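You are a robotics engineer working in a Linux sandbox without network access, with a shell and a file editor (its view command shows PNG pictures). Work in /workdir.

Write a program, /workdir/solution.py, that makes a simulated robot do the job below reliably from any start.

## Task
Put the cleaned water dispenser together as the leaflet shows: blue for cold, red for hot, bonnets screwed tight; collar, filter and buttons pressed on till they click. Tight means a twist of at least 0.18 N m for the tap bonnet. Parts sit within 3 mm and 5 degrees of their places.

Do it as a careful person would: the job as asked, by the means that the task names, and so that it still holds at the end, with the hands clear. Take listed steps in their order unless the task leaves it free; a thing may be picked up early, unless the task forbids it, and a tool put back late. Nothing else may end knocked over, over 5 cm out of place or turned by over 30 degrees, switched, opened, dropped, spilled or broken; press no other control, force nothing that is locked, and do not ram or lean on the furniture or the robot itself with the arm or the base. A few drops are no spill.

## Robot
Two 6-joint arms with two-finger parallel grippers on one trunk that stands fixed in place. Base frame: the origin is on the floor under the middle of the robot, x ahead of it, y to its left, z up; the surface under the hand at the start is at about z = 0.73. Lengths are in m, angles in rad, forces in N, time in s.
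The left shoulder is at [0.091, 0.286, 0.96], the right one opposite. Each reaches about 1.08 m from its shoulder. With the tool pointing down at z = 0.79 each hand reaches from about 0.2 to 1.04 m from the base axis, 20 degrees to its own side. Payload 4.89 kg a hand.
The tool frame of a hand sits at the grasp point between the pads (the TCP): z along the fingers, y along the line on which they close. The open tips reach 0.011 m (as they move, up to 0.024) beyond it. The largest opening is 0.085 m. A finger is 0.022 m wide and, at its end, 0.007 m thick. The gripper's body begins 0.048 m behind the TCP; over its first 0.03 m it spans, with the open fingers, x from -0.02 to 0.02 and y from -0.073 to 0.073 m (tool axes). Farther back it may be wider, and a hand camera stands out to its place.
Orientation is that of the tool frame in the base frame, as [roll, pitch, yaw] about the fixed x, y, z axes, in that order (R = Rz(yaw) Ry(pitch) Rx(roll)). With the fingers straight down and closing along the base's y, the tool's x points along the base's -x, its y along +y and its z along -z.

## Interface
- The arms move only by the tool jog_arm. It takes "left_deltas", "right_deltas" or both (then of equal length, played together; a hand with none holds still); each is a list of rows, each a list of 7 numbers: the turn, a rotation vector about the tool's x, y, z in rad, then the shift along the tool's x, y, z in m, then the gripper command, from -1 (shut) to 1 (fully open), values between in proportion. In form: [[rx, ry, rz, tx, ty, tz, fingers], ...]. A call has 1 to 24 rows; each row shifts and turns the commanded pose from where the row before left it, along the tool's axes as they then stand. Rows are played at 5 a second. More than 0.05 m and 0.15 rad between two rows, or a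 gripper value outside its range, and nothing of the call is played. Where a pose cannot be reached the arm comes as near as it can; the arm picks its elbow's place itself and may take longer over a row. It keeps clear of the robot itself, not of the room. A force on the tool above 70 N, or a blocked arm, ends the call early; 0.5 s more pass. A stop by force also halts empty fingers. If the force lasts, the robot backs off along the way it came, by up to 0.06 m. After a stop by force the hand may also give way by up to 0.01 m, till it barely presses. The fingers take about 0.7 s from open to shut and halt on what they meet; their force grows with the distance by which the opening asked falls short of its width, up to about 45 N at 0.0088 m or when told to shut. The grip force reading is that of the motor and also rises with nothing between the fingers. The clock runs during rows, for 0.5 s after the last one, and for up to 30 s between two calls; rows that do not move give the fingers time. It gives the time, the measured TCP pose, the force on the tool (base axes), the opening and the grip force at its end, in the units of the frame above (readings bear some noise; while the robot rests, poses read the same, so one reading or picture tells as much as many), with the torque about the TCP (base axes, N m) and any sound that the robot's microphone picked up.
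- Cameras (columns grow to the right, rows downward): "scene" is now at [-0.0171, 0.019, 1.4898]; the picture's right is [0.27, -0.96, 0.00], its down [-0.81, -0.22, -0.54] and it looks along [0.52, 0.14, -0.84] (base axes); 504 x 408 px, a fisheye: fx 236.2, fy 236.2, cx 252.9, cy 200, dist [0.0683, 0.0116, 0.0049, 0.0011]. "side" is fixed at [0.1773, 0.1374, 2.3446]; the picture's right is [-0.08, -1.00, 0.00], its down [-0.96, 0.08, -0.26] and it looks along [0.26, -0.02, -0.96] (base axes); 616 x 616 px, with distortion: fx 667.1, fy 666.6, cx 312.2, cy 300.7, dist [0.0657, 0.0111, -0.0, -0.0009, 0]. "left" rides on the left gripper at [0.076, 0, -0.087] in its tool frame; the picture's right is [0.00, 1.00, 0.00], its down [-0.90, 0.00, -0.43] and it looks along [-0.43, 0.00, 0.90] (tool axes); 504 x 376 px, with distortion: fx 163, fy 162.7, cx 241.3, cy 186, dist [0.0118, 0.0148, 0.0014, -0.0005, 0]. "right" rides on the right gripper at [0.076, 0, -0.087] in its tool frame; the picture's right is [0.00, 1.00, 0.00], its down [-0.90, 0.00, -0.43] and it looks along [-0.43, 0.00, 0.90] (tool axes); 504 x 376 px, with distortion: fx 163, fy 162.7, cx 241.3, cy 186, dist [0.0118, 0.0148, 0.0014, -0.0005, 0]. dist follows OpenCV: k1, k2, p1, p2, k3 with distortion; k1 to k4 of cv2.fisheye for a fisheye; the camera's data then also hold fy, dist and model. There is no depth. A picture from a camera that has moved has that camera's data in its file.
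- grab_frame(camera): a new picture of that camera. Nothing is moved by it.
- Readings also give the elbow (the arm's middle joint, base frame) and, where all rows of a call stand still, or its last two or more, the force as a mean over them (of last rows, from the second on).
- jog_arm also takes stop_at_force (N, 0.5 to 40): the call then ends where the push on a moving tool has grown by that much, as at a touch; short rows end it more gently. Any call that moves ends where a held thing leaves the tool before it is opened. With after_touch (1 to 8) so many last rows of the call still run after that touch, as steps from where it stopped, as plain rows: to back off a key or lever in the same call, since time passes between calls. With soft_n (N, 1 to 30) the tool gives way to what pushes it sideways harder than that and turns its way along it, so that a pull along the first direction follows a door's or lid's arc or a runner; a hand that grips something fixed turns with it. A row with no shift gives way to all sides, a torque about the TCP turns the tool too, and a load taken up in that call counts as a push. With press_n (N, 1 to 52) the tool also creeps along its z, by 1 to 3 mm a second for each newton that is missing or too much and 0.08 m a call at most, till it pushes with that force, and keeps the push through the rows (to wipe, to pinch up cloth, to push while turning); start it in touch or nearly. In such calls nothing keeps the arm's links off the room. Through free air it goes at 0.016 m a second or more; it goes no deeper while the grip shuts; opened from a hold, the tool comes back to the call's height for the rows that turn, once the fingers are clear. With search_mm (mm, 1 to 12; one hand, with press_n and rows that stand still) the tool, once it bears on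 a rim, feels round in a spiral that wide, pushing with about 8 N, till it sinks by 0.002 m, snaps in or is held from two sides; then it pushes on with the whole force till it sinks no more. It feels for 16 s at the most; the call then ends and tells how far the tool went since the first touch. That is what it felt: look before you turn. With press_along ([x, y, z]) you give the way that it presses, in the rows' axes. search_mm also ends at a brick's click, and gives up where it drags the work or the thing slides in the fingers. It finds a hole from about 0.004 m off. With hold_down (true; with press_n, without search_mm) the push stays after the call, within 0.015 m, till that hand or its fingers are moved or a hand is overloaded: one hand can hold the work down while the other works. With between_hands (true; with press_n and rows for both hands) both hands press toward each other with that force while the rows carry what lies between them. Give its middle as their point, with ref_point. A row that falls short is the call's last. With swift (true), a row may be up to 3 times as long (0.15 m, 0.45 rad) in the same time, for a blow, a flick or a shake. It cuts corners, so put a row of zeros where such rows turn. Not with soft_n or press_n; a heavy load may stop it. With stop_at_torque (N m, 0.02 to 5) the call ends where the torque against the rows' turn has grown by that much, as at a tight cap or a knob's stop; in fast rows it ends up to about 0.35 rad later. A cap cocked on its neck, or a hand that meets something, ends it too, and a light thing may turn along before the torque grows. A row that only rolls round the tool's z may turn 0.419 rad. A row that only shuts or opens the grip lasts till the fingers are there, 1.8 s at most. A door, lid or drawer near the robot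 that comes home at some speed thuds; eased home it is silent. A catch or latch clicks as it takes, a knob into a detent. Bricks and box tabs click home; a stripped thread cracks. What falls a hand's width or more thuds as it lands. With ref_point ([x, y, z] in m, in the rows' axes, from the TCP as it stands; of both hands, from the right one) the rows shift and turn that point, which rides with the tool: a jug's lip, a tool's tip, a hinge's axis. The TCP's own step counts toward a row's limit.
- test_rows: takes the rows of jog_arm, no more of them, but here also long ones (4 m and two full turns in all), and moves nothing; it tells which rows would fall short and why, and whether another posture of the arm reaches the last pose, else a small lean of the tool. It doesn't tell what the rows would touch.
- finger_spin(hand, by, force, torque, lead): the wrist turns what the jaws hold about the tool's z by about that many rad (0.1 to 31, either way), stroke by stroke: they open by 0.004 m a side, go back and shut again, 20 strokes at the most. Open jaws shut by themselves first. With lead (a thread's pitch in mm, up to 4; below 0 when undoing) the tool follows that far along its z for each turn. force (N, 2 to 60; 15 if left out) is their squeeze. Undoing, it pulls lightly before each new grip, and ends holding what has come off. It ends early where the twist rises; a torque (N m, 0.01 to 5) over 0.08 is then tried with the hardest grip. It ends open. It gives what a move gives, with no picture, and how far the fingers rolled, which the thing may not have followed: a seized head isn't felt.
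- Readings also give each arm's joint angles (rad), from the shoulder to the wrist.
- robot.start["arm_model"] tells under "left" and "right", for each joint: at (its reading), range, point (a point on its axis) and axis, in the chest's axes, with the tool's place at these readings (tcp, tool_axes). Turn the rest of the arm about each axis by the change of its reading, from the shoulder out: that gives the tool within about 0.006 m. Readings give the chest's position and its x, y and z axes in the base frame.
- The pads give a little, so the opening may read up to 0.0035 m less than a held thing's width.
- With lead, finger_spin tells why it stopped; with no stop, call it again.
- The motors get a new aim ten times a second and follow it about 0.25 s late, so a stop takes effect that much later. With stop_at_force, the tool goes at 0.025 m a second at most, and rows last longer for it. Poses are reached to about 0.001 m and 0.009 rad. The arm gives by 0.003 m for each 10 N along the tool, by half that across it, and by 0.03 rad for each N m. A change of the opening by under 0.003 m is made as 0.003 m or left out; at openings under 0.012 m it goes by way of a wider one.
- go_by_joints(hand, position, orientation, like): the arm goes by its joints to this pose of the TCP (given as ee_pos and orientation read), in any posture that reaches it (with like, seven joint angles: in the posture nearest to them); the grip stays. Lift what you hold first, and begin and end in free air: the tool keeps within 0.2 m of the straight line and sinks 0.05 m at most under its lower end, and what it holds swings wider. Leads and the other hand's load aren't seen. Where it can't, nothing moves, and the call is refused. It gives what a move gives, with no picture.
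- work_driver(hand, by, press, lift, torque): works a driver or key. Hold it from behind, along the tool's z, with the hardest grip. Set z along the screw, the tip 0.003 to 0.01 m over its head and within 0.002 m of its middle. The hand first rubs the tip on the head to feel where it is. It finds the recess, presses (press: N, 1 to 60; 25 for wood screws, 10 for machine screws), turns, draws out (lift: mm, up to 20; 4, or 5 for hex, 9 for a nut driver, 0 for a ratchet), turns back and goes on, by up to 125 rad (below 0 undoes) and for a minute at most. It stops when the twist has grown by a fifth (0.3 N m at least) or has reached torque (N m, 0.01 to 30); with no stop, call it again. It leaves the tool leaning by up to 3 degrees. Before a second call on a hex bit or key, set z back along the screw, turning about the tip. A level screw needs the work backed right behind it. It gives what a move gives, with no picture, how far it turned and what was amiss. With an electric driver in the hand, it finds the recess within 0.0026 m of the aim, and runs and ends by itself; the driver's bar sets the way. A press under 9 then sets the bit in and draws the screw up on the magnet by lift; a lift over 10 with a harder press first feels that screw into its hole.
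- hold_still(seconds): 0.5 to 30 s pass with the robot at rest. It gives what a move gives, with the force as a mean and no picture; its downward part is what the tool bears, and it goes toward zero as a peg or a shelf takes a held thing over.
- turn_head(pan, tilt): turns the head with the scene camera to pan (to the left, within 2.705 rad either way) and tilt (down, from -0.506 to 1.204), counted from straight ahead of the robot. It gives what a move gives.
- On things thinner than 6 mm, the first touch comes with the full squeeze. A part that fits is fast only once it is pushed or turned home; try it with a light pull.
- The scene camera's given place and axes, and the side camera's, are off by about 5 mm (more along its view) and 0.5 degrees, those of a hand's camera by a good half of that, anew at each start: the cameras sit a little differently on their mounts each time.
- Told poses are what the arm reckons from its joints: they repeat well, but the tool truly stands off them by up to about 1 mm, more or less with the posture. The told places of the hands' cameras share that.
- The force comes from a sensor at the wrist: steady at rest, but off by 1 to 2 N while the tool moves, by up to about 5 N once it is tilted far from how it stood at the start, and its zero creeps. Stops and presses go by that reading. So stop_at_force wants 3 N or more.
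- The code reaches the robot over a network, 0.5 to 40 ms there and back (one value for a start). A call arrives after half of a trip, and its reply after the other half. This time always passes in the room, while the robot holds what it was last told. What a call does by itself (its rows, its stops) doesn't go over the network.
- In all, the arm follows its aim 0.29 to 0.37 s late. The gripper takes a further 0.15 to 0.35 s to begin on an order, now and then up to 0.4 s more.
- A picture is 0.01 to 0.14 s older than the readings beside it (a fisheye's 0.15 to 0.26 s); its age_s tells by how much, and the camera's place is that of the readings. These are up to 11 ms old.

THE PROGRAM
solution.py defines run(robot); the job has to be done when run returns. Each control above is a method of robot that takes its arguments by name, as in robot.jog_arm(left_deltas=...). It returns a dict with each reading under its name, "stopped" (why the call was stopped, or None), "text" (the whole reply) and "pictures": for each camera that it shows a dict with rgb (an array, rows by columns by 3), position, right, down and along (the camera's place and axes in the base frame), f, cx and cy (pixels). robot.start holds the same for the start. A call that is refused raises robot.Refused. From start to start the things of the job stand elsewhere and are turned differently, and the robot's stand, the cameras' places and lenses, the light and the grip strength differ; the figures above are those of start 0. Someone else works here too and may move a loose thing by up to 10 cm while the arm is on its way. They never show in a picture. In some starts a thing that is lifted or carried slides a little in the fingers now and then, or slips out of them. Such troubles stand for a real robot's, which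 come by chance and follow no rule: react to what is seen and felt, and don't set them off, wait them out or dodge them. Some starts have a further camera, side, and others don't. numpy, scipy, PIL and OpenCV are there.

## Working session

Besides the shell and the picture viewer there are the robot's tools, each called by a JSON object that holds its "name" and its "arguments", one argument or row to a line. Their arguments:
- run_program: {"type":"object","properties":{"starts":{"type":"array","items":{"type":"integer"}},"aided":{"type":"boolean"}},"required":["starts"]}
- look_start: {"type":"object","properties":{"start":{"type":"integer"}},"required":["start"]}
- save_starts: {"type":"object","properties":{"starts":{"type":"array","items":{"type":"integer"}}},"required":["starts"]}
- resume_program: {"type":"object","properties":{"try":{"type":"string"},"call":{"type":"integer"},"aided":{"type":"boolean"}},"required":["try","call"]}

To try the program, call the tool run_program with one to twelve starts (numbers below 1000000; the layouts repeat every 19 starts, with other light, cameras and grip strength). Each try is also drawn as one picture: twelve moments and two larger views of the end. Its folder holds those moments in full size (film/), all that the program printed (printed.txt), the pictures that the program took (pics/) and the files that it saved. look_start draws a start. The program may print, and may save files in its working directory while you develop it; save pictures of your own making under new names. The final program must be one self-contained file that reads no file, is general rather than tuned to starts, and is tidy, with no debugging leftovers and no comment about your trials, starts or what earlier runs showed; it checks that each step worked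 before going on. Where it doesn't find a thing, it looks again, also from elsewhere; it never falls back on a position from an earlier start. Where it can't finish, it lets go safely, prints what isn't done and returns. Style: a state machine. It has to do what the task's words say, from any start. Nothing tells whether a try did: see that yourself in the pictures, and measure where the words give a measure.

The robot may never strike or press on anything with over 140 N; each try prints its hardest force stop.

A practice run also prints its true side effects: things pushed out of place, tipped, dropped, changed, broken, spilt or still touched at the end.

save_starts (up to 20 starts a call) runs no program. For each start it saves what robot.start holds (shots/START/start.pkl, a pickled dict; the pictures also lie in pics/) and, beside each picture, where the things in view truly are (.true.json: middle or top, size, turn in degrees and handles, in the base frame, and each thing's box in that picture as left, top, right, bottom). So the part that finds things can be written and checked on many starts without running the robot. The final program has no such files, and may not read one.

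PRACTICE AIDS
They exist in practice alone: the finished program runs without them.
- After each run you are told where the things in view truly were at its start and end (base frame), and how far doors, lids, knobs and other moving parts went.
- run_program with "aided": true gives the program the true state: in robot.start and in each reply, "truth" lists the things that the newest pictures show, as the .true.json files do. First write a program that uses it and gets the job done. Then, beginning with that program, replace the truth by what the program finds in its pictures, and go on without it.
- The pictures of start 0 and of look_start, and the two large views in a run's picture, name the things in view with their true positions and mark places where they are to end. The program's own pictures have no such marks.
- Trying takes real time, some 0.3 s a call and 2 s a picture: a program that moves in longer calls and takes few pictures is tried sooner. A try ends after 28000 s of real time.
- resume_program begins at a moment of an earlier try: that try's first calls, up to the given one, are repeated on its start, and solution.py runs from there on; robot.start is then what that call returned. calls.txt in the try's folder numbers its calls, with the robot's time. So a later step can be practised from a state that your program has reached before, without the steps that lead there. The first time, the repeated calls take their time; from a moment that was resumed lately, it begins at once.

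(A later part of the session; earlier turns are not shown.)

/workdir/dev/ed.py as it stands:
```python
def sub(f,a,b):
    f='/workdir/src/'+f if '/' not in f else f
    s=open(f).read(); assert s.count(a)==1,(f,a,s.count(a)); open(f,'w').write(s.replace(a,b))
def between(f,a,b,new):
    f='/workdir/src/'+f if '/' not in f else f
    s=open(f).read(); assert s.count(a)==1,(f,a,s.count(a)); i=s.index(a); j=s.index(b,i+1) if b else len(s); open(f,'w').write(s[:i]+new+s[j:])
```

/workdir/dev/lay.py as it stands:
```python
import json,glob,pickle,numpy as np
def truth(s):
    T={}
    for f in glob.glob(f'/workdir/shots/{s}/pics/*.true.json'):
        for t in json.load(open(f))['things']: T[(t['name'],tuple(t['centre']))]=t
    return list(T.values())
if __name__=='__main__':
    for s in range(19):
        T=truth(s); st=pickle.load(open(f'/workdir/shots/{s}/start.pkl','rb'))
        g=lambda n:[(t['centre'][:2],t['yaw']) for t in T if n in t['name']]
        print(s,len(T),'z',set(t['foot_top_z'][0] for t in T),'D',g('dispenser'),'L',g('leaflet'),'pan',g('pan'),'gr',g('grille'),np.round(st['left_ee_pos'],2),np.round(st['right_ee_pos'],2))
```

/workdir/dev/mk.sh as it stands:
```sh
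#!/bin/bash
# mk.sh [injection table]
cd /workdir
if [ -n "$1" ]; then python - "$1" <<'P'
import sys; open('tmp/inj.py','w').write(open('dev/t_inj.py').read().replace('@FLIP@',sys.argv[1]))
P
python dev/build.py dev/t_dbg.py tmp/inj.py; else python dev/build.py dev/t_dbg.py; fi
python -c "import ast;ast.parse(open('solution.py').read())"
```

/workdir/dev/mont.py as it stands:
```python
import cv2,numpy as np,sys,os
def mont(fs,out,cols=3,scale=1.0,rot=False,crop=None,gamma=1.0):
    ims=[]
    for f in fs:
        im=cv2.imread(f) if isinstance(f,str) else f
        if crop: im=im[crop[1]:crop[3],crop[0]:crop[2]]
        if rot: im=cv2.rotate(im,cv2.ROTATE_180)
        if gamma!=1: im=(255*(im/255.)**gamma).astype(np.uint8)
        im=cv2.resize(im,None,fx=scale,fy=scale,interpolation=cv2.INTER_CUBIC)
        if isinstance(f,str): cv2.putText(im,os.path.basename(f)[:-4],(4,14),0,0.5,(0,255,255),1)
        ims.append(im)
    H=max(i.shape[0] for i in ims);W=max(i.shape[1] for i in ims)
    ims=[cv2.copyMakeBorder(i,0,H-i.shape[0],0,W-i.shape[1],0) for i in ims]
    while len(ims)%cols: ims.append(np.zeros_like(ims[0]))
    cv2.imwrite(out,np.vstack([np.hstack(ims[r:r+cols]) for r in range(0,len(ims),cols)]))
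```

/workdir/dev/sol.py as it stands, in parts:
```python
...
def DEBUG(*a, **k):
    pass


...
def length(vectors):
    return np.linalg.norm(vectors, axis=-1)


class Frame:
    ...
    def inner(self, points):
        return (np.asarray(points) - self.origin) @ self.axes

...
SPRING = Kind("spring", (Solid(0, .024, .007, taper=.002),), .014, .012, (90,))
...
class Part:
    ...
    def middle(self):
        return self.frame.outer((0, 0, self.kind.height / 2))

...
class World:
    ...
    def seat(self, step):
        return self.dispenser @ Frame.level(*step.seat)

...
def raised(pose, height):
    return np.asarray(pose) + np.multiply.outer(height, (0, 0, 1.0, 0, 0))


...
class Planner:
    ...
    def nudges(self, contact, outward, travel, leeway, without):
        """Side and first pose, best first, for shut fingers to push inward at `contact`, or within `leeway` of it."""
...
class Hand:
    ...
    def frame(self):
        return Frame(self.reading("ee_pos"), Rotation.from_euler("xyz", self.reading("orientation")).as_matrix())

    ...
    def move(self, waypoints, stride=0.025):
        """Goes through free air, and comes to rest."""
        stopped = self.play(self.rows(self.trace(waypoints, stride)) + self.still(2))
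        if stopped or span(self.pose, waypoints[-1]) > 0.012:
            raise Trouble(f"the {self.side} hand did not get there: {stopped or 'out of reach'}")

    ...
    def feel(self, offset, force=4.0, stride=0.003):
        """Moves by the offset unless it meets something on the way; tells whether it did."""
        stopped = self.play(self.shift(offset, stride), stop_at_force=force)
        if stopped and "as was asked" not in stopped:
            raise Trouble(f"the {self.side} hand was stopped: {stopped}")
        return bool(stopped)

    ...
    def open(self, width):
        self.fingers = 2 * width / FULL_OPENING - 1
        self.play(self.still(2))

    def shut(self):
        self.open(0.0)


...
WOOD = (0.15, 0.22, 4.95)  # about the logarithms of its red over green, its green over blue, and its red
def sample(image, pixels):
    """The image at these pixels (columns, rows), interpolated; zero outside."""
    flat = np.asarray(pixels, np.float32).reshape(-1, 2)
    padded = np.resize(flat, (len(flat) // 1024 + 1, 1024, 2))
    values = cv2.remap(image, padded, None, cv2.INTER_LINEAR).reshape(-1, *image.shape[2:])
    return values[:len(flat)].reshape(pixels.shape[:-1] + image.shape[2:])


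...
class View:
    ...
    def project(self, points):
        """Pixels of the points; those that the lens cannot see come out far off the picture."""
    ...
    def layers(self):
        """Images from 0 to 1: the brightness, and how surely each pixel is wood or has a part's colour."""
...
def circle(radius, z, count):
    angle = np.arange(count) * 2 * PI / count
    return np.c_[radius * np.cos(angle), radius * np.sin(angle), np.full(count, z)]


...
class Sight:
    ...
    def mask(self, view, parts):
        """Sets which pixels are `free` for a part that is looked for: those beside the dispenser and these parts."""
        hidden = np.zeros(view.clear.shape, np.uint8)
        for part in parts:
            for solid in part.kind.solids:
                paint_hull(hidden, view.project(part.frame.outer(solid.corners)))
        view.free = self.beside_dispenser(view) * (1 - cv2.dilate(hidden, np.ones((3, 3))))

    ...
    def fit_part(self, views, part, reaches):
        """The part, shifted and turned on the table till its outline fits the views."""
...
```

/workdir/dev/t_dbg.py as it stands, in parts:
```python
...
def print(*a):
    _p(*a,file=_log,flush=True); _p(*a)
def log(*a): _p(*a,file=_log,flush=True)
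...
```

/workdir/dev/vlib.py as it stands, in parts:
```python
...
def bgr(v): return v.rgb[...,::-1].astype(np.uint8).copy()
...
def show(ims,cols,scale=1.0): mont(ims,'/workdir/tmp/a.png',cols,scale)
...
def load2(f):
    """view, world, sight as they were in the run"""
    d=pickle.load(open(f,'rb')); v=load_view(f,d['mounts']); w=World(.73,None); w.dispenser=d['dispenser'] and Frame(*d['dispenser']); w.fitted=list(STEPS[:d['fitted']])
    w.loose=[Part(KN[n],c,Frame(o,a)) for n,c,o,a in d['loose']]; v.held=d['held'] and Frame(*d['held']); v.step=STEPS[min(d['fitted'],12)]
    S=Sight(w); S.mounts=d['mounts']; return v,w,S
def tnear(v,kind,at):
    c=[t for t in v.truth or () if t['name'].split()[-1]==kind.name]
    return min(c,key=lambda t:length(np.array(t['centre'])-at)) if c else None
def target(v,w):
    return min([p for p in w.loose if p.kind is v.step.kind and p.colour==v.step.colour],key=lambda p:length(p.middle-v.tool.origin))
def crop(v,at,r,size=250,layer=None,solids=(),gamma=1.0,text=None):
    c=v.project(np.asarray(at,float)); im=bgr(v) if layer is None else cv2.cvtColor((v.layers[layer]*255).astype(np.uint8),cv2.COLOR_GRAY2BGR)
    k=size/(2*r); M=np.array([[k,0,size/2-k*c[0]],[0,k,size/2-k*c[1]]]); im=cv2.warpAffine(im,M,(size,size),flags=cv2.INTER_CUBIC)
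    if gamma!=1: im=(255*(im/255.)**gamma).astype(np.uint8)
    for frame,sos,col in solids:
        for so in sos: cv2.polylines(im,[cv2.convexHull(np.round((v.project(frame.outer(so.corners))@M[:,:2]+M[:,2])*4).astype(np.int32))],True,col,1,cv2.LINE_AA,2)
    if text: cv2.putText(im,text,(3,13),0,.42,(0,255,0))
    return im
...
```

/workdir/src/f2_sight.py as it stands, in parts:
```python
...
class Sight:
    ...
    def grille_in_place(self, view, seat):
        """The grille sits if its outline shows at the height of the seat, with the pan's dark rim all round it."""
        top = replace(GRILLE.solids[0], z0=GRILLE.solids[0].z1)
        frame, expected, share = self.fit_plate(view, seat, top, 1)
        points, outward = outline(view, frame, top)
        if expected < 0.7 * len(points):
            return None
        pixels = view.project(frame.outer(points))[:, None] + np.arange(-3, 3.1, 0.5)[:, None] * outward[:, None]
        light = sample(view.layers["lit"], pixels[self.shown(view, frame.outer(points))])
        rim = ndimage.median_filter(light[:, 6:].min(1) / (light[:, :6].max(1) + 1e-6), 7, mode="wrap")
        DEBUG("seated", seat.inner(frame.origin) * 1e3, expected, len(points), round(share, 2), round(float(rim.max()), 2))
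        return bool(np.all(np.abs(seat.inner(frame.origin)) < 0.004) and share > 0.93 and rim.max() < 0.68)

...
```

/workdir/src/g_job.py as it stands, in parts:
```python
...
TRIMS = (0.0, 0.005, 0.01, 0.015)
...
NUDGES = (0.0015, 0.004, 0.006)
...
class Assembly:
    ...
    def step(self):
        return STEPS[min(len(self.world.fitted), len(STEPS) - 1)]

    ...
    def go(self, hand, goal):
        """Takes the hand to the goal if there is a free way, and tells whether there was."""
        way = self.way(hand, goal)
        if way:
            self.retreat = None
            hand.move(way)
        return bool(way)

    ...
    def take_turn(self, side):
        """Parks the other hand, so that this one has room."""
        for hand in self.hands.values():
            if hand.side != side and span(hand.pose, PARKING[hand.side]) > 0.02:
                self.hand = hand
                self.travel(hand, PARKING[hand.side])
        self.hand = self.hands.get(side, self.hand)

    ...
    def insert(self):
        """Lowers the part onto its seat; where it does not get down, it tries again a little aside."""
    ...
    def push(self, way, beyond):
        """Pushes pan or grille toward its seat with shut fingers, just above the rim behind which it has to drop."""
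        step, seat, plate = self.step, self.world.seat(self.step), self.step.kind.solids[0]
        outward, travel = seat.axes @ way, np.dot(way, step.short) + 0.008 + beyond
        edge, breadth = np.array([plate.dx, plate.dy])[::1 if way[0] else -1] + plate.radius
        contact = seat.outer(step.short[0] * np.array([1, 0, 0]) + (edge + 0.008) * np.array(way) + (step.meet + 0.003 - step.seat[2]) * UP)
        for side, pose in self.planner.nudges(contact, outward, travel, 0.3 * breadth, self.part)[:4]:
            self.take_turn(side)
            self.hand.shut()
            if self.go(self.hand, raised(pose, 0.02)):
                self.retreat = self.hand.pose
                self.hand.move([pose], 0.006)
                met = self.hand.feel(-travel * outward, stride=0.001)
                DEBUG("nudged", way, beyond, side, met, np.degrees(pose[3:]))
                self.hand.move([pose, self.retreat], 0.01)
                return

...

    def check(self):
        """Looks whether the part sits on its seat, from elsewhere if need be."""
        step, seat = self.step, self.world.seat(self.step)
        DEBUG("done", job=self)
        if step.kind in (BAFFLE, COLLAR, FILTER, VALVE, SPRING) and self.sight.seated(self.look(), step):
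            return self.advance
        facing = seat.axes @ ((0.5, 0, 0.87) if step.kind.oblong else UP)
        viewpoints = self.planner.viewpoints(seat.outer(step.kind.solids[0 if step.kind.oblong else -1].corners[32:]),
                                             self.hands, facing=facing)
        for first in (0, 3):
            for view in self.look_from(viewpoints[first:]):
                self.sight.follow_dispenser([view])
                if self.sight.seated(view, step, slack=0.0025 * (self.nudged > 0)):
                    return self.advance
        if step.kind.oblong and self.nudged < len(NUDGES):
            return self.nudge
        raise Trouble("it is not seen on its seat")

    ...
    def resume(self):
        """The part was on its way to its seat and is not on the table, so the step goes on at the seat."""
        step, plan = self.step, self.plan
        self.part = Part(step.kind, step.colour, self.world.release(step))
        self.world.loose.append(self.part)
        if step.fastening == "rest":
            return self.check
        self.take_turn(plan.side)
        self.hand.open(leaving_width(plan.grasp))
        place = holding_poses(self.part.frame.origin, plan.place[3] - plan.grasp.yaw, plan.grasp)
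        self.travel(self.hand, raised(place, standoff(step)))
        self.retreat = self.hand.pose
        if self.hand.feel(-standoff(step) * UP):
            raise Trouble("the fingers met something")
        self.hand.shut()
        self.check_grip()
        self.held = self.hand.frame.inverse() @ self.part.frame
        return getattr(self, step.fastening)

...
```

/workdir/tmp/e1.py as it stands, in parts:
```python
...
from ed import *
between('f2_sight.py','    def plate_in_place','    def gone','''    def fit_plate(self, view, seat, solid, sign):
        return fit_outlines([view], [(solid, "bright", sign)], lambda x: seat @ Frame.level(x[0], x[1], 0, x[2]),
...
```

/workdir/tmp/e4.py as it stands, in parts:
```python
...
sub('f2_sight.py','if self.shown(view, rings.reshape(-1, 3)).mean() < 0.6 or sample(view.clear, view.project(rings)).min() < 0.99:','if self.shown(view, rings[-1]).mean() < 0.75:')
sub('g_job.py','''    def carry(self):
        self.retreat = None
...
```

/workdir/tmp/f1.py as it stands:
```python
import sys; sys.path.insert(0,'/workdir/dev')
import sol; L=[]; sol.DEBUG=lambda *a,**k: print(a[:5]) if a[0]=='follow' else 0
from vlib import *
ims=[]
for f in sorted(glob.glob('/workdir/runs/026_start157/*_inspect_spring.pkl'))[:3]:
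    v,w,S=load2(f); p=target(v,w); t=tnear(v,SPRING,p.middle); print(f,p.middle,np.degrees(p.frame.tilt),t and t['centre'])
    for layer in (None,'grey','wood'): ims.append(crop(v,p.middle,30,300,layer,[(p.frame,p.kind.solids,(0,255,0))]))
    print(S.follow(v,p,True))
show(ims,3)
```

```bash
cd /workdir; export OMP_NUM_THREADS=1 OPENBLAS_NUM_THREADS=1; cat > tmp/e2.py <<'E'
import sys; sys.path.insert(0,'/workdir/dev')
from ed import *
sub('f2_sight.py','np.all(np.abs(seat.inner(frame.origin)) < 0.004) and share > 0.93','length(seat.inner(frame.origin)) < 0.006 and share > 0.93')
between('g_job.py','        for side, pose in self.planner.nudges(','    def check(self)','''        for self.world.clutter.trim in TRIMS:
            for side, pose in self.planner.nudges(contact, outward, travel, 0.3 * breadth, self.part)[:4]:
                self.take_turn(side)
                self.hand.shut()
                if self.go(self.hand, raised(pose, 0.02)):
                    self.retreat = self.hand.pose
                    self.hand.move([pose], 0.006)
                    self.hand.feel(-travel * outward, stride=0.001)
                    DEBUG("nudged", way, beyond, side, self.link.reply["stopped"], np.degrees(pose[3:]), self.world.clutter.trim)
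                    self.hand.move([pose, self.retreat], 0.01)
                    return

    def nudge(self):
        """Pushes the part to and fro, so that it drops in at the back, then to the middle, and then from the front."""
        beyond = NUDGES[self.nudged]
        self.nudged += 1
        for way, further in (((0, 1, 0), beyond), ((0, -1, 0), beyond), ((0, 1, 0), 0.0), ((1, 0, 0), beyond + 0.0035)):
            self.push(way, further)
        return self.check

''')
sub('g_job.py','''        self.world.loose.append(self.part)
        if step.fastening == "rest":''','''        self.world.loose.append(self.part)
        self.nudged = min(self.nudged, 1)
        if step.fastening == "rest":''')
E
python tmp/e2.py; dev/mk.sh; python tmp/f1.py; grep -h "follow" logs/02[56]_*.txt | head -5; grep -h -A3 "spring t" logs/026_*.txt | grep follow | head -60
```

```text
/workdir/runs/026_start157/073_inspect_spring.pkl [ 0.76 -0.33  0.74] 0.0 [0.763, -0.336, 0.742]
('follow', 'spring', array([0.73, 0.39, 0.  ]), np.int64(19), np.float64(0.32))
False
/workdir/runs/026_start157/086_inspect_spring.pkl [ 0.76 -0.33  0.74] 0.0 [0.763, -0.336, 0.742]
('follow', 'spring', array([-0.95, -2.34,  0.  ]), np.int64(19), np.float64(0.42))
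False
/workdir/runs/026_start157/099_inspect_spring.pkl [ 0.76 -0.33  0.74] 0.0 [0.763, -0.336, 0.742]
('follow', 'spring', array([-1.21,  0.02,  0.  ]), np.int64(19), np.float64(0.37))
False
   follow [-2.   1.2  0. ] 78 1.0 err [ 0.7 -0.2  0. ] 
   follow [-0.1 -0.1  0. ] 82 1.0 err [ 0.8 -0.3 -0. ] 
   follow [-0.9 -1.   0. ] 95 1.0 err [ 1.2  0.3 -0. ] 
   follow [-0.2  0.3  0. ] 104 1.0 err [ 1.4  0.6 -0. ] 
   follow [-0.2  1.9  0. ] 31 1.0 err [-0.   0.4 -0. ] 
   follow [1.1 0.  0. ] 17 0.82 err [-1.3 -0.3 -0. ] 
   follow [0.6 0.1 0. ] 22 0.77 err [-1.9 -0.3  0. ] 
   follow [0.1 0.4 0. ] 17 0.88 err [-0.6 -0.4  0. ] 
   follow [ 0.3 -0.3  0. ] 22 0.77 err [-1.  -0.6 -0. ] 
   follow [-0.7  1.4  0. ] 18 0.72 err [-0.8  0.4  0. ] 
   follow [ 0.5 -0.4  0. ] 23 0.83 err [-1.3  0.  -0. ] 
   follow [-1.3  0.7  0. ] 18 0.83 err [ 0.9 -1.5 -0. ] 
   follow [-0.6  0.4  0. ] 23 0.83 err [ 1.3 -0.8  0. ] 
   follow [-0.4  0.7  0. ] 17 0.94 err [-0.6 -1.3  0. ] 
   follow [-0.2  0.4  0. ] 22 0.95 err [-0.9 -1.1 -0. ] 
   follow [-0.8 -0.1  0. ] 17 0.88 err [-0.7  0.2  0. ] 
   follow [ 0.3 -0.1  0. ] 22 0.77 err [-1.   0.1 -0. ] 
   follow [ 0.7 -2.1  0. ] 16 0.94 err [-1.7  0.6 -0.3] 
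   follow [ 0.1 -0.2  0. ] 21 0.9 err [-1.9  0.7 -0.3] 
   follow [-0.9 -2.4  0. ] 14 1.0 err [-1.5  1.3 -0.6] 
   follow [-0.4 -0.2  0. ] 19 0.95 err [-1.9  1.2 -0.7] 
   follow [-0.8 -0.1  0. ] 15 0.87 err [-0.1 -0.3 -0.1] 
   follow [0.  0.7 0. ] 19 0.74 err [ 0.5 -0.3  0.2] 
   follow [-1.1 -2.3  0. ] 14 1.0 err [-1.5  0.5 -1.3] 
   follow [-0.2  0.   0. ] 18 1.0 err [-1.6  0.4 -1.4] 
   follow [-1.1 -3.1  0. ] 16 0.56 err [-1.1  0.5 -0.2] 
   follow [-0.7  0.   0. ] 21 0.57 err [-0.4  0.5 -0.1] 
   follow [-0.8 -2.2  0. ] 19 0.26 err [ 3.7 -0.9 -0. ] 
   follow [ 1.  -0.6  0. ] 19 0.42 err [1.2 0.9 0. ] 
   follow [-1. -1.  0.] 19 0.47 err [2.4 0.5 0. ] 
   follow [ 2.  -0.3  0. ] 24 0.54 err [0.4 0.4 0. ] 
   follow [ 1.2 -0.9  0. ] 17 0.82 err [-0.5  0.9 -0.1] 
   follow [ 0.5 -0.1  0. ] 22 0.68 err [-1.   0.7 -0.2] 
   follow [0.3 0.9 0. ] 18 0.83 err [-0.8  0.7  0. ] 
   follow [0.4 0.1 0. ] 23 0.7 err [-1.2  0.8  0. ] 
   follow [0.1 1.2 0. ] 18 0.94 err [-0.   0.2 -0. ] 
   follow [-0.1  0.2  0. ] 23 0.78 err [-0.1  0.4  0. ] 
   follow [1.  1.2 0. ] 19 0.84 err [-0.3  1.3  0.1] 
   follow [0.2 0.4 0. ] 24 0.83 err [-0.1  1.7  0. ] 
   follow [-0.5 -0.9  0. ] 18 0.83 err [ 0.5 -0.7  0. ] 
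   follow [0.1 0.3 0. ] 24 0.71 err [ 0.4 -0.4  0. ] 
   follow [0.5 0.8 0. ] 19 0.84 err [ 1.4 -0.8 -0.2] 
   follow [ 0.6 -0.2  0. ] 24 0.75 err [ 0.9 -0.5 -0.2] 
   follow [ 0.4 -1.1  0. ] 19 0.89 err [-0.4  0.8 -0. ] 
   follow [-0.1 -0.2  0. ] 24 0.79 err [-0.3  0.7 -0. ] 
   follow [ 3.9 -0.4  0. ] 22 0.77 err [ 1.2 -1.5 -0.4] 
   follow [ 1.4 -0.2  0. ] 21 0.76 err [ 2.4 -1.  -0.9] 
   follow [-1.  -0.5  0. ] 18 0.89 err [-1.   0.1 -0. ] 
   follow [-0.   0.3  0. ] 23 0.78 err [-1.   0.4 -0. ] 
   follow [0.3 0.4 0. ] 19 0.79 err [ 0.4  1.3 -0.1] 
   follow [ 0.  -0.4  0. ] 24 0.75 err [ 0.1  1.1 -0. ] 
   follow [ 0.2 -0.2  0. ] 18 0.94 err [-0.4 -1.1 -0. ] 
   follow [ 0.3 -0.4  0. ] 24 0.79 err [-0.9 -1.2  0. ] 
   follow [ 1.2 -0.1  0. ] 18 0.72 err [-1.  -0.6  0. ] 
   follow [0.1 0.1 0. ] 24 0.79 err [-1.  -0.5 -0. ] 
   follow [-0.5  2.9  0. ] 15 0.73 err [ 2.1 -0.3 -1.2] 
   follow [-0.5 -0.1  0. ] 15 0.67 err [ 2.1 -0.8 -1.2] 
   follow [-0.4 -0.7  0. ] 14 1.0 err [-1.3 -0.9 -1.1] 
   follow [-0.1 -0.1  0. ] 17 1.0 err [-1.3 -1.1 -1.1] 
```

```bash
cd /workdir; export OMP_NUM_THREADS=1 OPENBLAS_NUM_THREADS=1; cat > tmp/f2.py <<'E'
import sys; sys.path.insert(0,'/workdir/dev')
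from vlib import *
def tones(v):
    soft = cv2.GaussianBlur(v.rgb, (0, 0), 0.7)
    red, green, blue = np.moveaxis(np.log(soft + 6), -1, 0)
    t = np.stack([red - green, green - blue, red], -1)
    wood, shown = WOOD, t[v.clear > 0][::4]
    for _ in range(4):
        alike = shown[np.all(np.abs(shown - wood) < (0.09, 0.12, 1.0), -1)]
        wood = np.median(alike, 0) if len(alike) > 500 else wood
    return t-wood,wood
ims=[]
for f in sorted(glob.glob('/workdir/runs/02[56]_*/*_grasp_spring.pkl'))[::2]:
    v,w,S=load2(f); p=target(v,w); T,wood=tones(v); cool=-(T[...,0]+T[...,1]).astype(np.float32)
    v.layers['c']=np.clip((cool+.15)/.6,0,1); v.layers['l']=np.clip((T[...,2]+1)/1.6,0,1).astype(np.float32)
    for layer in (None,'grey','c'): ims.append(crop(v,p.middle,24,130,layer,text=f[22:26] if not layer else None))
show(ims,12)
E
python tmp/f2.py
```

```text
(no output)
```

View /workdir/tmp/a.png

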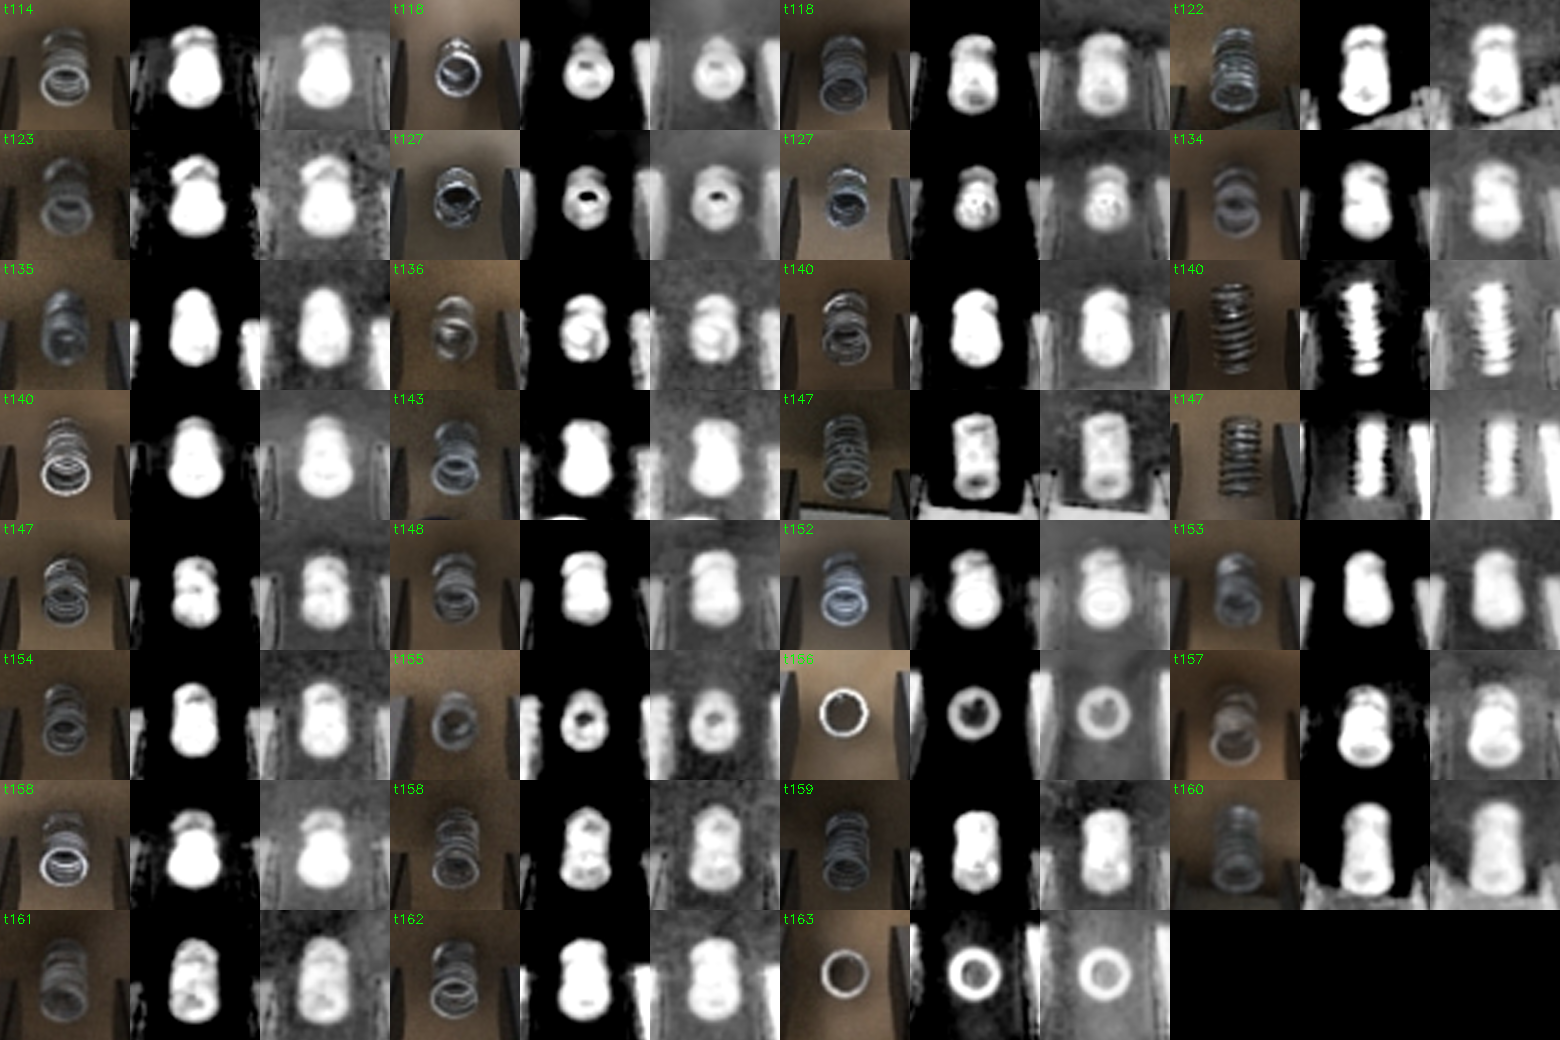

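```bash
cd /workdir; export OMP_NUM_THREADS=1 OPENBLAS_NUM_THREADS=1; cat > tmp/f3.py <<'E'
import sys; sys.path.insert(0,'/workdir/dev')
from vlib import *
exec(open('/workdir/tmp/f2.py').read().split('ims=[]')[0].split('from vlib import *')[1])
import collections
R=collections.defaultdict(list); ims=[]
for f in sorted(glob.glob('/workdir/runs/02[56]_*/*_inspect_spring.pkl')+glob.glob('/workdir/runs/02[56]_*/*_grasp_spring.pkl')):
    v,w,S=load2(f); p=target(v,w); t=tnear(v,SPRING,p.middle)
    if not t or length(p.middle-t['centre'])>.008: continue
    T,wood=tones(v); cool=-(T[...,0]+T[...,1]).astype(np.float32); g=v.layers['grey'].copy()
    S.mask(v,[o for o in w.loose if o is not p])
    c=v.project(p.middle).astype(int); box=(slice(max(c[1]-25,0),c[1]+25),slice(max(c[0]-25,0),c[0]+25)); loc=np.quantile(cool[box],.3)
    V={'old':g,'lin':np.clip((cool+.2)/.7,0,1),'lin2':np.clip((cool+.2)/.55,0,1),'loc':np.clip((cool-loc-.05)/.35,0,1),'loc2':np.clip((cool-loc-.05)/.45,0,1)}
    for k,l in V.items():
        v.layers['grey']=l.astype(np.float32); q=S.fit_part([v],p,(8,4,2,2)); R[k].append((q.share,*((q.middle-t['centre'])@v.tool.axes*1e3)[:2],'grasp' in f))
        if '157/' in f and 'inspect' in f and len(ims)<18:
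            if k=='old': ims.append(crop(v,p.middle,30,220))
            ims.append(crop(v,p.middle,30,220,'grey',[(q.frame,SPRING.solids,(0,255,0))],text=f'{k} {q.share:.2f} {loc:.2f}'))
for k,r in R.items():
    r=np.array(r)
    for g in (0,1): x=r[r[:,3]==g]; print(k,g,len(x),'share min',np.sort(x[:,0])[:4],'med',np.median(x[:,0]).round(2),'err mean',x[:,1:3].mean(0),'sd',x[:,1:3].std(0),'max',np.abs(x[:,1:3]).max(0))
show(ims,6)
E
python tmp/f3.py
```

```text
old 0 65 share min [0.32 0.36 0.37 0.42] med 0.83 err mean [-0.13 -0.06] sd [1.44 1.16] max [5.95 4.2 ]
old 1 60 share min [0.43 0.52 0.52 0.57] med 0.75 err mean [-0.45 -0.08] sd [1.23 1.17] max [5.06 5.06]
lin 0 65 share min [0.35 0.36 0.52 0.56] med 0.78 err mean [-0.3  -0.04] sd [1.27 1.13] max [5.04 4.36]
lin 1 60 share min [0.48 0.48 0.48 0.5 ] med 0.74 err mean [-0.58 -0.08] sd [1.25 1.01] max [5.06 4.21]
lin2 0 65 share min [0.36 0.53 0.55 0.61] med 0.81 err mean [-0.35 -0.06] sd [1.26 1.1 ] max [5.29 4.12]
lin2 1 60 share min [0.45 0.46 0.48 0.5 ] med 0.73 err mean [-0.52 -0.13] sd [1.24 1.1 ] max [5.08 4.49]
loc 0 65 share min [0.32 0.53 0.55 0.57] med 0.82 err mean [-0.26 -0.04] sd [1.31 1.13] max [5.35 4.12]
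loc 1 60 share min [0.38 0.48 0.5  0.5 ] med 0.74 err mean [-0.48 -0.11] sd [1.25 1.12] max [5.11 4.57]
loc2 0 65 share min [0.32 0.55 0.57 0.58] med 0.81 err mean [-0.27 -0.06] sd [1.29 1.13] max [5.07 4.12]
loc2 1 60 share min [0.38 0.46 0.46 0.48] med 0.74 err mean [-0.46 -0.11] sd [1.24 1.13] max [5.1  4.45]
```

View /workdir/tmp/a.png

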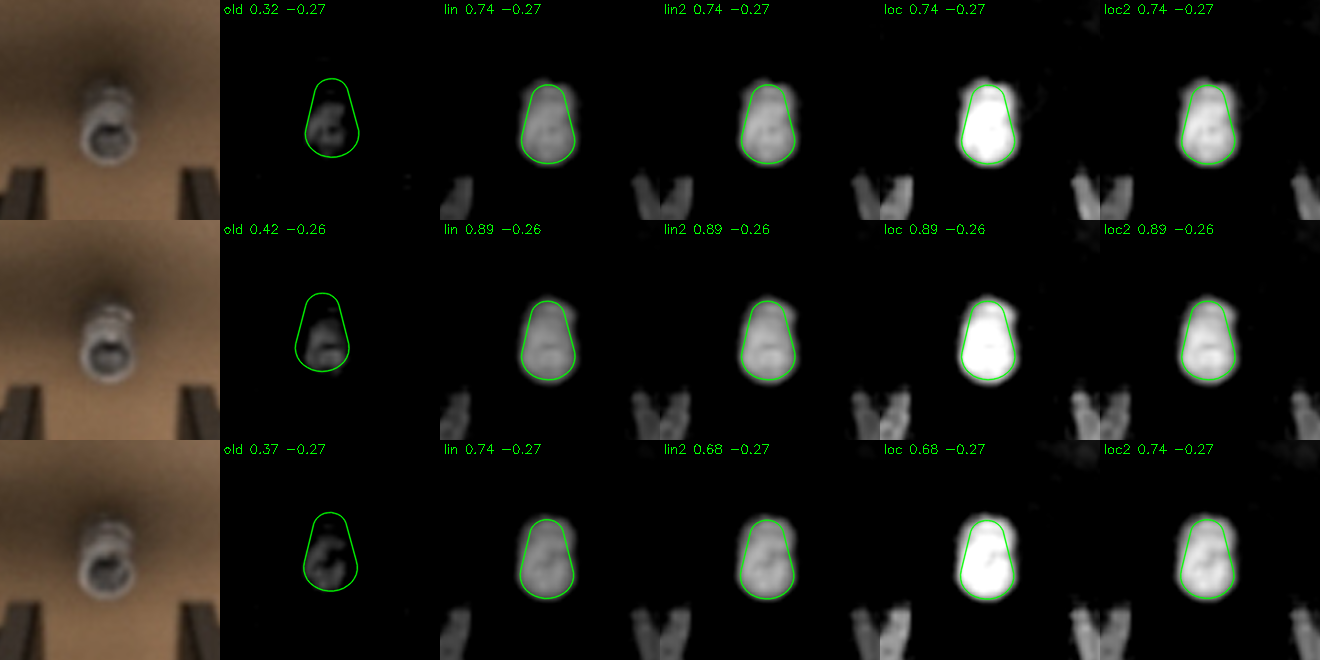

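```bash
cd /workdir; export OMP_NUM_THREADS=1 OPENBLAS_NUM_THREADS=1; cat > tmp/f4.py <<'E'
import sys; sys.path.insert(0,'/workdir/dev')
from vlib import *
exec(open('/workdir/tmp/f2.py').read().split('ims=[]')[0].split('from vlib import *')[1])
R=[]
for f in sorted(glob.glob('/workdir/runs/02[56]_*/*_inspect_*.pkl')):
    v,w,S=load2(f)
    try: p=target(v,w)
    except ValueError: continue
    T,wood=tones(v); cool=-(T[...,0]+T[...,1]).astype(np.float32)
    ring=v.project(np.r_[p.middle[:2],.73]+circle(p.kind.radius+.015,0,40)); ok=sample(v.clear,ring)>.99
    if ok.sum()<8: continue
    R.append((np.median(sample(cool,ring[ok])),f,wood))
R.sort(key=lambda r:r[0]); print(len(R),np.quantile([r[0] for r in R],[0,.01,.05,.25,.5,.75,.95,.99,1]))
for r in R[:12]+R[-8:]: print(round(r[0],2),r[1][14:],r[2])
ims=[]
for r in [R[0],R[4],R[6],R[-1],R[-2],R[-3]]:
    v,w,S=load2(r[1]); ims+=[bgr(v),cv2.cvtColor((v.layers['wood']*255).astype(np.uint8),cv2.COLOR_GRAY2BGR)]
show(ims,4,.75)
E
python tmp/f4.py
```

```text
438 [-0.55 -0.29 -0.02  0.01  0.02  0.04  0.09  0.12  0.93]
-0.55 025_start123/065_inspect_valve.pkl [0.15 0.22 4.9 ]
-0.49 026_start157/141_inspect_pan.pkl [0.06 0.05 4.98]
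-0.45 025_start134/101_inspect_valve.pkl [0.2  0.23 4.81]
-0.36 026_start157/150_inspect_grille.pkl [0.09 0.12 4.82]
-0.31 026_start157/066_inspect_valve.pkl [0.12 0.13 4.82]
-0.27 026_start157/019_inspect_baffle.pkl [0.11 0.11 4.76]
-0.27 026_start157/099_inspect_spring.pkl [0.14 0.14 4.62]
-0.26 026_start157/127_inspect_button.pkl [0.13 0.13 4.72]
-0.26 026_start157/073_inspect_spring.pkl [0.14 0.14 4.52]
-0.25 026_start157/086_inspect_spring.pkl [0.14 0.14 4.67]
-0.23 025_start148/095_inspect_valve.pkl [0.18 0.27 4.76]
-0.23 026_start157/037_inspect_baffle.pkl [0.14 0.13 4.67]
0.11 025_start134/174_inspect_grille.pkl [0.18 0.24 4.68]
0.11 026_start161/019_inspect_baffle.pkl [0.21 0.26 4.73]
0.12 025_start127/019_inspect_baffle.pkl [0.1  0.17 4.93]
0.12 025_start118/019_inspect_baffle.pkl [0.16 0.2  4.93]
0.13 025_start118/033_inspect_filter.pkl [0.16 0.22 5.05]
0.13 025_start147/082_inspect_filter.pkl [0.17 0.25 4.81]
0.59 025_start134/070_inspect_valve.pkl [0.19 0.23 4.99]
0.93 025_start134/073_inspect_valve.pkl [0.2  0.23 4.86]
```

View /workdir/tmp/a.png

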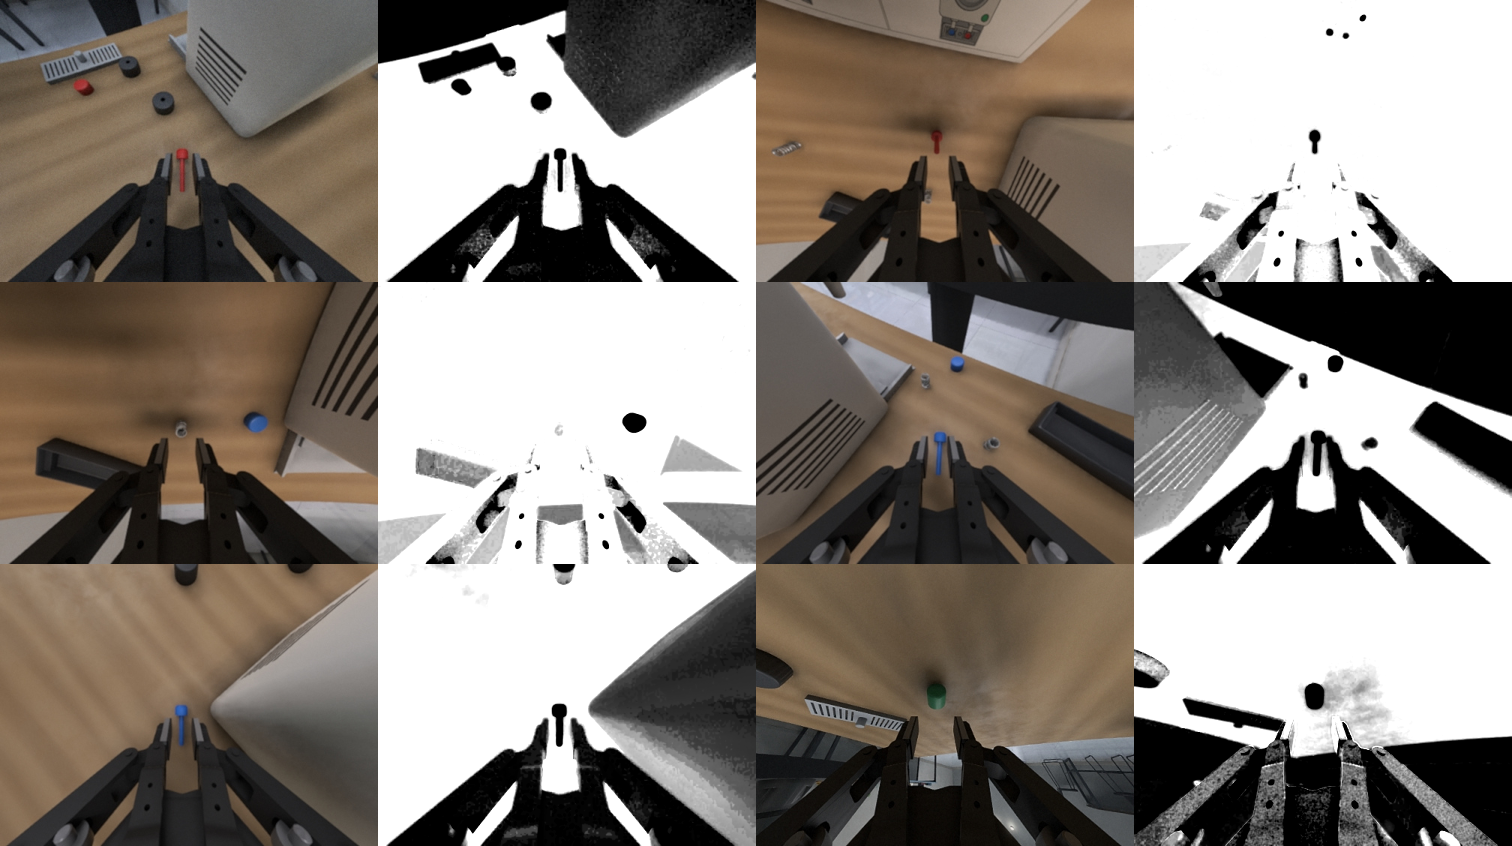

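```bash
cd /workdir; export OMP_NUM_THREADS=1 OPENBLAS_NUM_THREADS=1; cat > tmp/f5.py <<'E'
import sys; sys.path.insert(0,'/workdir/dev')
from vlib import *
def raw(v):
    soft = cv2.GaussianBlur(v.rgb, (0, 0), 0.7)
    red, green, blue = np.moveaxis(np.log(soft + 6), -1, 0)
    return np.stack([red - green, green - blue, red], -1)
np.set_printoptions(precision=2,floatmode='fixed')
pts=np.mgrid[.4:.9:.01,-.55:.55:.01,.73:.735].reshape(3,-1).T
for d in sorted(glob.glob('/workdir/runs/02[3456]_*')):
    fs=sorted(glob.glob(d+'/*_survey_*.pkl'))[:12]
    if not fs: continue
    V=[load2(f)[0] for f in fs]; out=d[14:]
    for side in ('left','right'):
        S=[]
        for v in V:
            if v.side==side: px=v.project(pts); S.append(sample(raw(v),px[sample(v.clear,px)>.99]))
        if not S: continue
        m=np.array([np.median(s,0) for s in S]); A=np.vstack(S); wood=np.median(A,0)
        for _ in range(4): al=np.all(np.abs(A-wood)<(.09,.12,1),-1); wood=np.median(A[al],0)
        out+=f' | {np.median(A,0)} {wood} {al.mean():.2f} sd {m.std(0)}'
    print(out)
E
python tmp/f5.py
```

```text
025_start114 | [0.17 0.25 4.97] [0.18 0.28 4.97] 0.59 sd [0.03 0.05 0.04] | [0.19 0.28 4.84] [0.21 0.30 4.83] 0.64 sd [0.00 0.01 0.03]
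025_start118 | [0.13 0.17 4.98] [0.15 0.19 5.00] 0.62 sd [0.01 0.01 0.05] | [0.13 0.14 5.04] [0.15 0.18 5.08] 0.56 sd [0.03 0.05 0.07]
025_start122 | [0.03 0.11 5.11] [0.05 0.15 5.12] 0.58 sd [0.04 0.05 0.04] | [0.14 0.19 5.13] [0.15 0.21 5.13] 0.64 sd [0.00 0.01 0.06]
025_start123 | [0.15 0.21 4.78] [0.17 0.26 4.79] 0.53 sd [0.05 0.07 0.08] | [0.14 0.19 4.89] [0.15 0.21 4.89] 0.62 sd [0.00 0.01 0.03]
025_start127 | [0.09 0.12 5.01] [0.11 0.15 5.02] 0.59 sd [0.01 0.01 0.05] | [0.03 0.06 4.98] [0.09 0.14 5.01] 0.51 sd [0.04 0.05 0.06]
025_start134 | [0.16 0.17 4.89] [0.19 0.22 4.92] 0.54 sd [0.04 0.06 0.07] | [0.17 0.24 4.88] [0.19 0.26 4.88] 0.60 sd [0.01 0.02 0.04]
025_start135 | [0.13 0.22 4.94] [0.18 0.28 4.96] 0.51 sd [0.04 0.06 0.07] | [0.14 0.21 4.94] [0.16 0.24 4.94] 0.55 sd [0.05 0.07 0.05]
025_start136 | [0.17 0.26 4.90] [0.18 0.27 4.91] 0.64 sd [0.00 0.01 0.03] | [0.16 0.23 4.87] [0.19 0.27 4.92] 0.55 sd [0.04 0.05 0.07]
025_start140 | [0.17 0.18 4.95] [0.19 0.22 4.96] 0.59 sd [0.03 0.06 0.08] | [0.19 0.24 4.97] [0.20 0.26 4.96] 0.60 sd [0.01 0.03 0.06]
025_start143 | [0.12 0.17 4.93] [0.15 0.22 4.96] 0.54 sd [0.04 0.06 0.05] | [0.12 0.18 5.06] [0.14 0.22 5.05] 0.54 sd [0.04 0.06 0.05]
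025_start147 | [0.10 0.17 4.82] [0.13 0.22 4.84] 0.54 sd [0.04 0.06 0.02] | [0.15 0.21 4.85] [0.18 0.26 4.87] 0.54 sd [0.05 0.07 0.05]
025_start148 | [0.15 0.20 5.03] [0.17 0.23 5.04] 0.60 sd [0.02 0.04 0.09] | [0.15 0.22 4.84] [0.16 0.24 4.85] 0.62 sd [0.01 0.01 0.07]
026_start152 | [0.09 0.12 4.88] [0.10 0.14 4.89] 0.59 sd [0.03 0.05 0.06] | [0.11 0.13 4.83] [0.12 0.15 4.83] 0.65 sd [0.00 0.01 0.03]
026_start153 | [0.13 0.16 4.94] [0.15 0.21 4.95] 0.55 sd [0.04 0.06 0.05] | [0.14 0.18 5.15] [0.15 0.20 5.14] 0.60 sd [0.01 0.01 0.06]
026_start154 | [0.15 0.19 4.83] [0.19 0.24 4.85] 0.51 sd [0.04 0.06 0.06] | [0.17 0.23 4.89] [0.19 0.25 4.88] 0.55 sd [0.05 0.07 0.04]
026_start155 | [0.17 0.22 4.78] [0.18 0.23 4.79] 0.64 sd [0.00 0.01 0.05] | [0.13 0.16 4.84] [0.16 0.21 4.86] 0.55 sd [0.04 0.05 0.06]
026_start156 | [0.19 0.31 4.74] [0.20 0.33 4.76] 0.62 sd [0.01 0.01 0.05] | [0.13 0.19 4.94] [0.16 0.24 4.98] 0.56 sd [0.03 0.05 0.04]
026_start157 | [0.23 0.31 4.98] [0.24 0.32 4.99] 0.67 sd [0.00 0.01 0.05] | [0.22 0.26 5.03] [0.24 0.30 5.05] 0.60 sd [0.02 0.03 0.04]
026_start158 | [0.14 0.19 5.08] [0.17 0.23 5.10] 0.57 sd [0.01 0.02 0.04] | [0.14 0.20 5.06] [0.16 0.24 5.05] 0.55 sd [0.05 0.07 0.03]
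026_start159 | [0.12 0.15 4.67] [0.14 0.20 4.68] 0.58 sd [0.04 0.05 0.09] | [0.11 0.19 4.74] [0.13 0.21 4.73] 0.61 sd [0.01 0.02 0.07]
026_start160 | [0.16 0.18 4.93] [0.18 0.22 4.94] 0.57 sd [0.04 0.06 0.05] | [0.09 0.17 4.80] [0.10 0.18 4.80] 0.64 sd [0.01 0.01 0.03]
026_start161 | [0.17 0.19 4.95] [0.20 0.24 4.96] 0.54 sd [0.04 0.07 0.08] | [0.13 0.20 4.92] [0.14 0.21 4.92] 0.62 sd [0.00 0.01 0.05]
026_start162 | [0.17 0.19 4.80] [0.20 0.24 4.82] 0.54 sd [0.04 0.06 0.05] | [0.17 0.22 4.87] [0.19 0.25 4.86] 0.54 sd [0.05 0.06 0.05]
026_start163 | [0.16 0.18 4.89] [0.18 0.22 4.91] 0.59 sd [0.02 0.04 0.04] | [0.19 0.24 4.95] [0.20 0.26 4.96] 0.60 sd [0.01 0.01 0.06]
```

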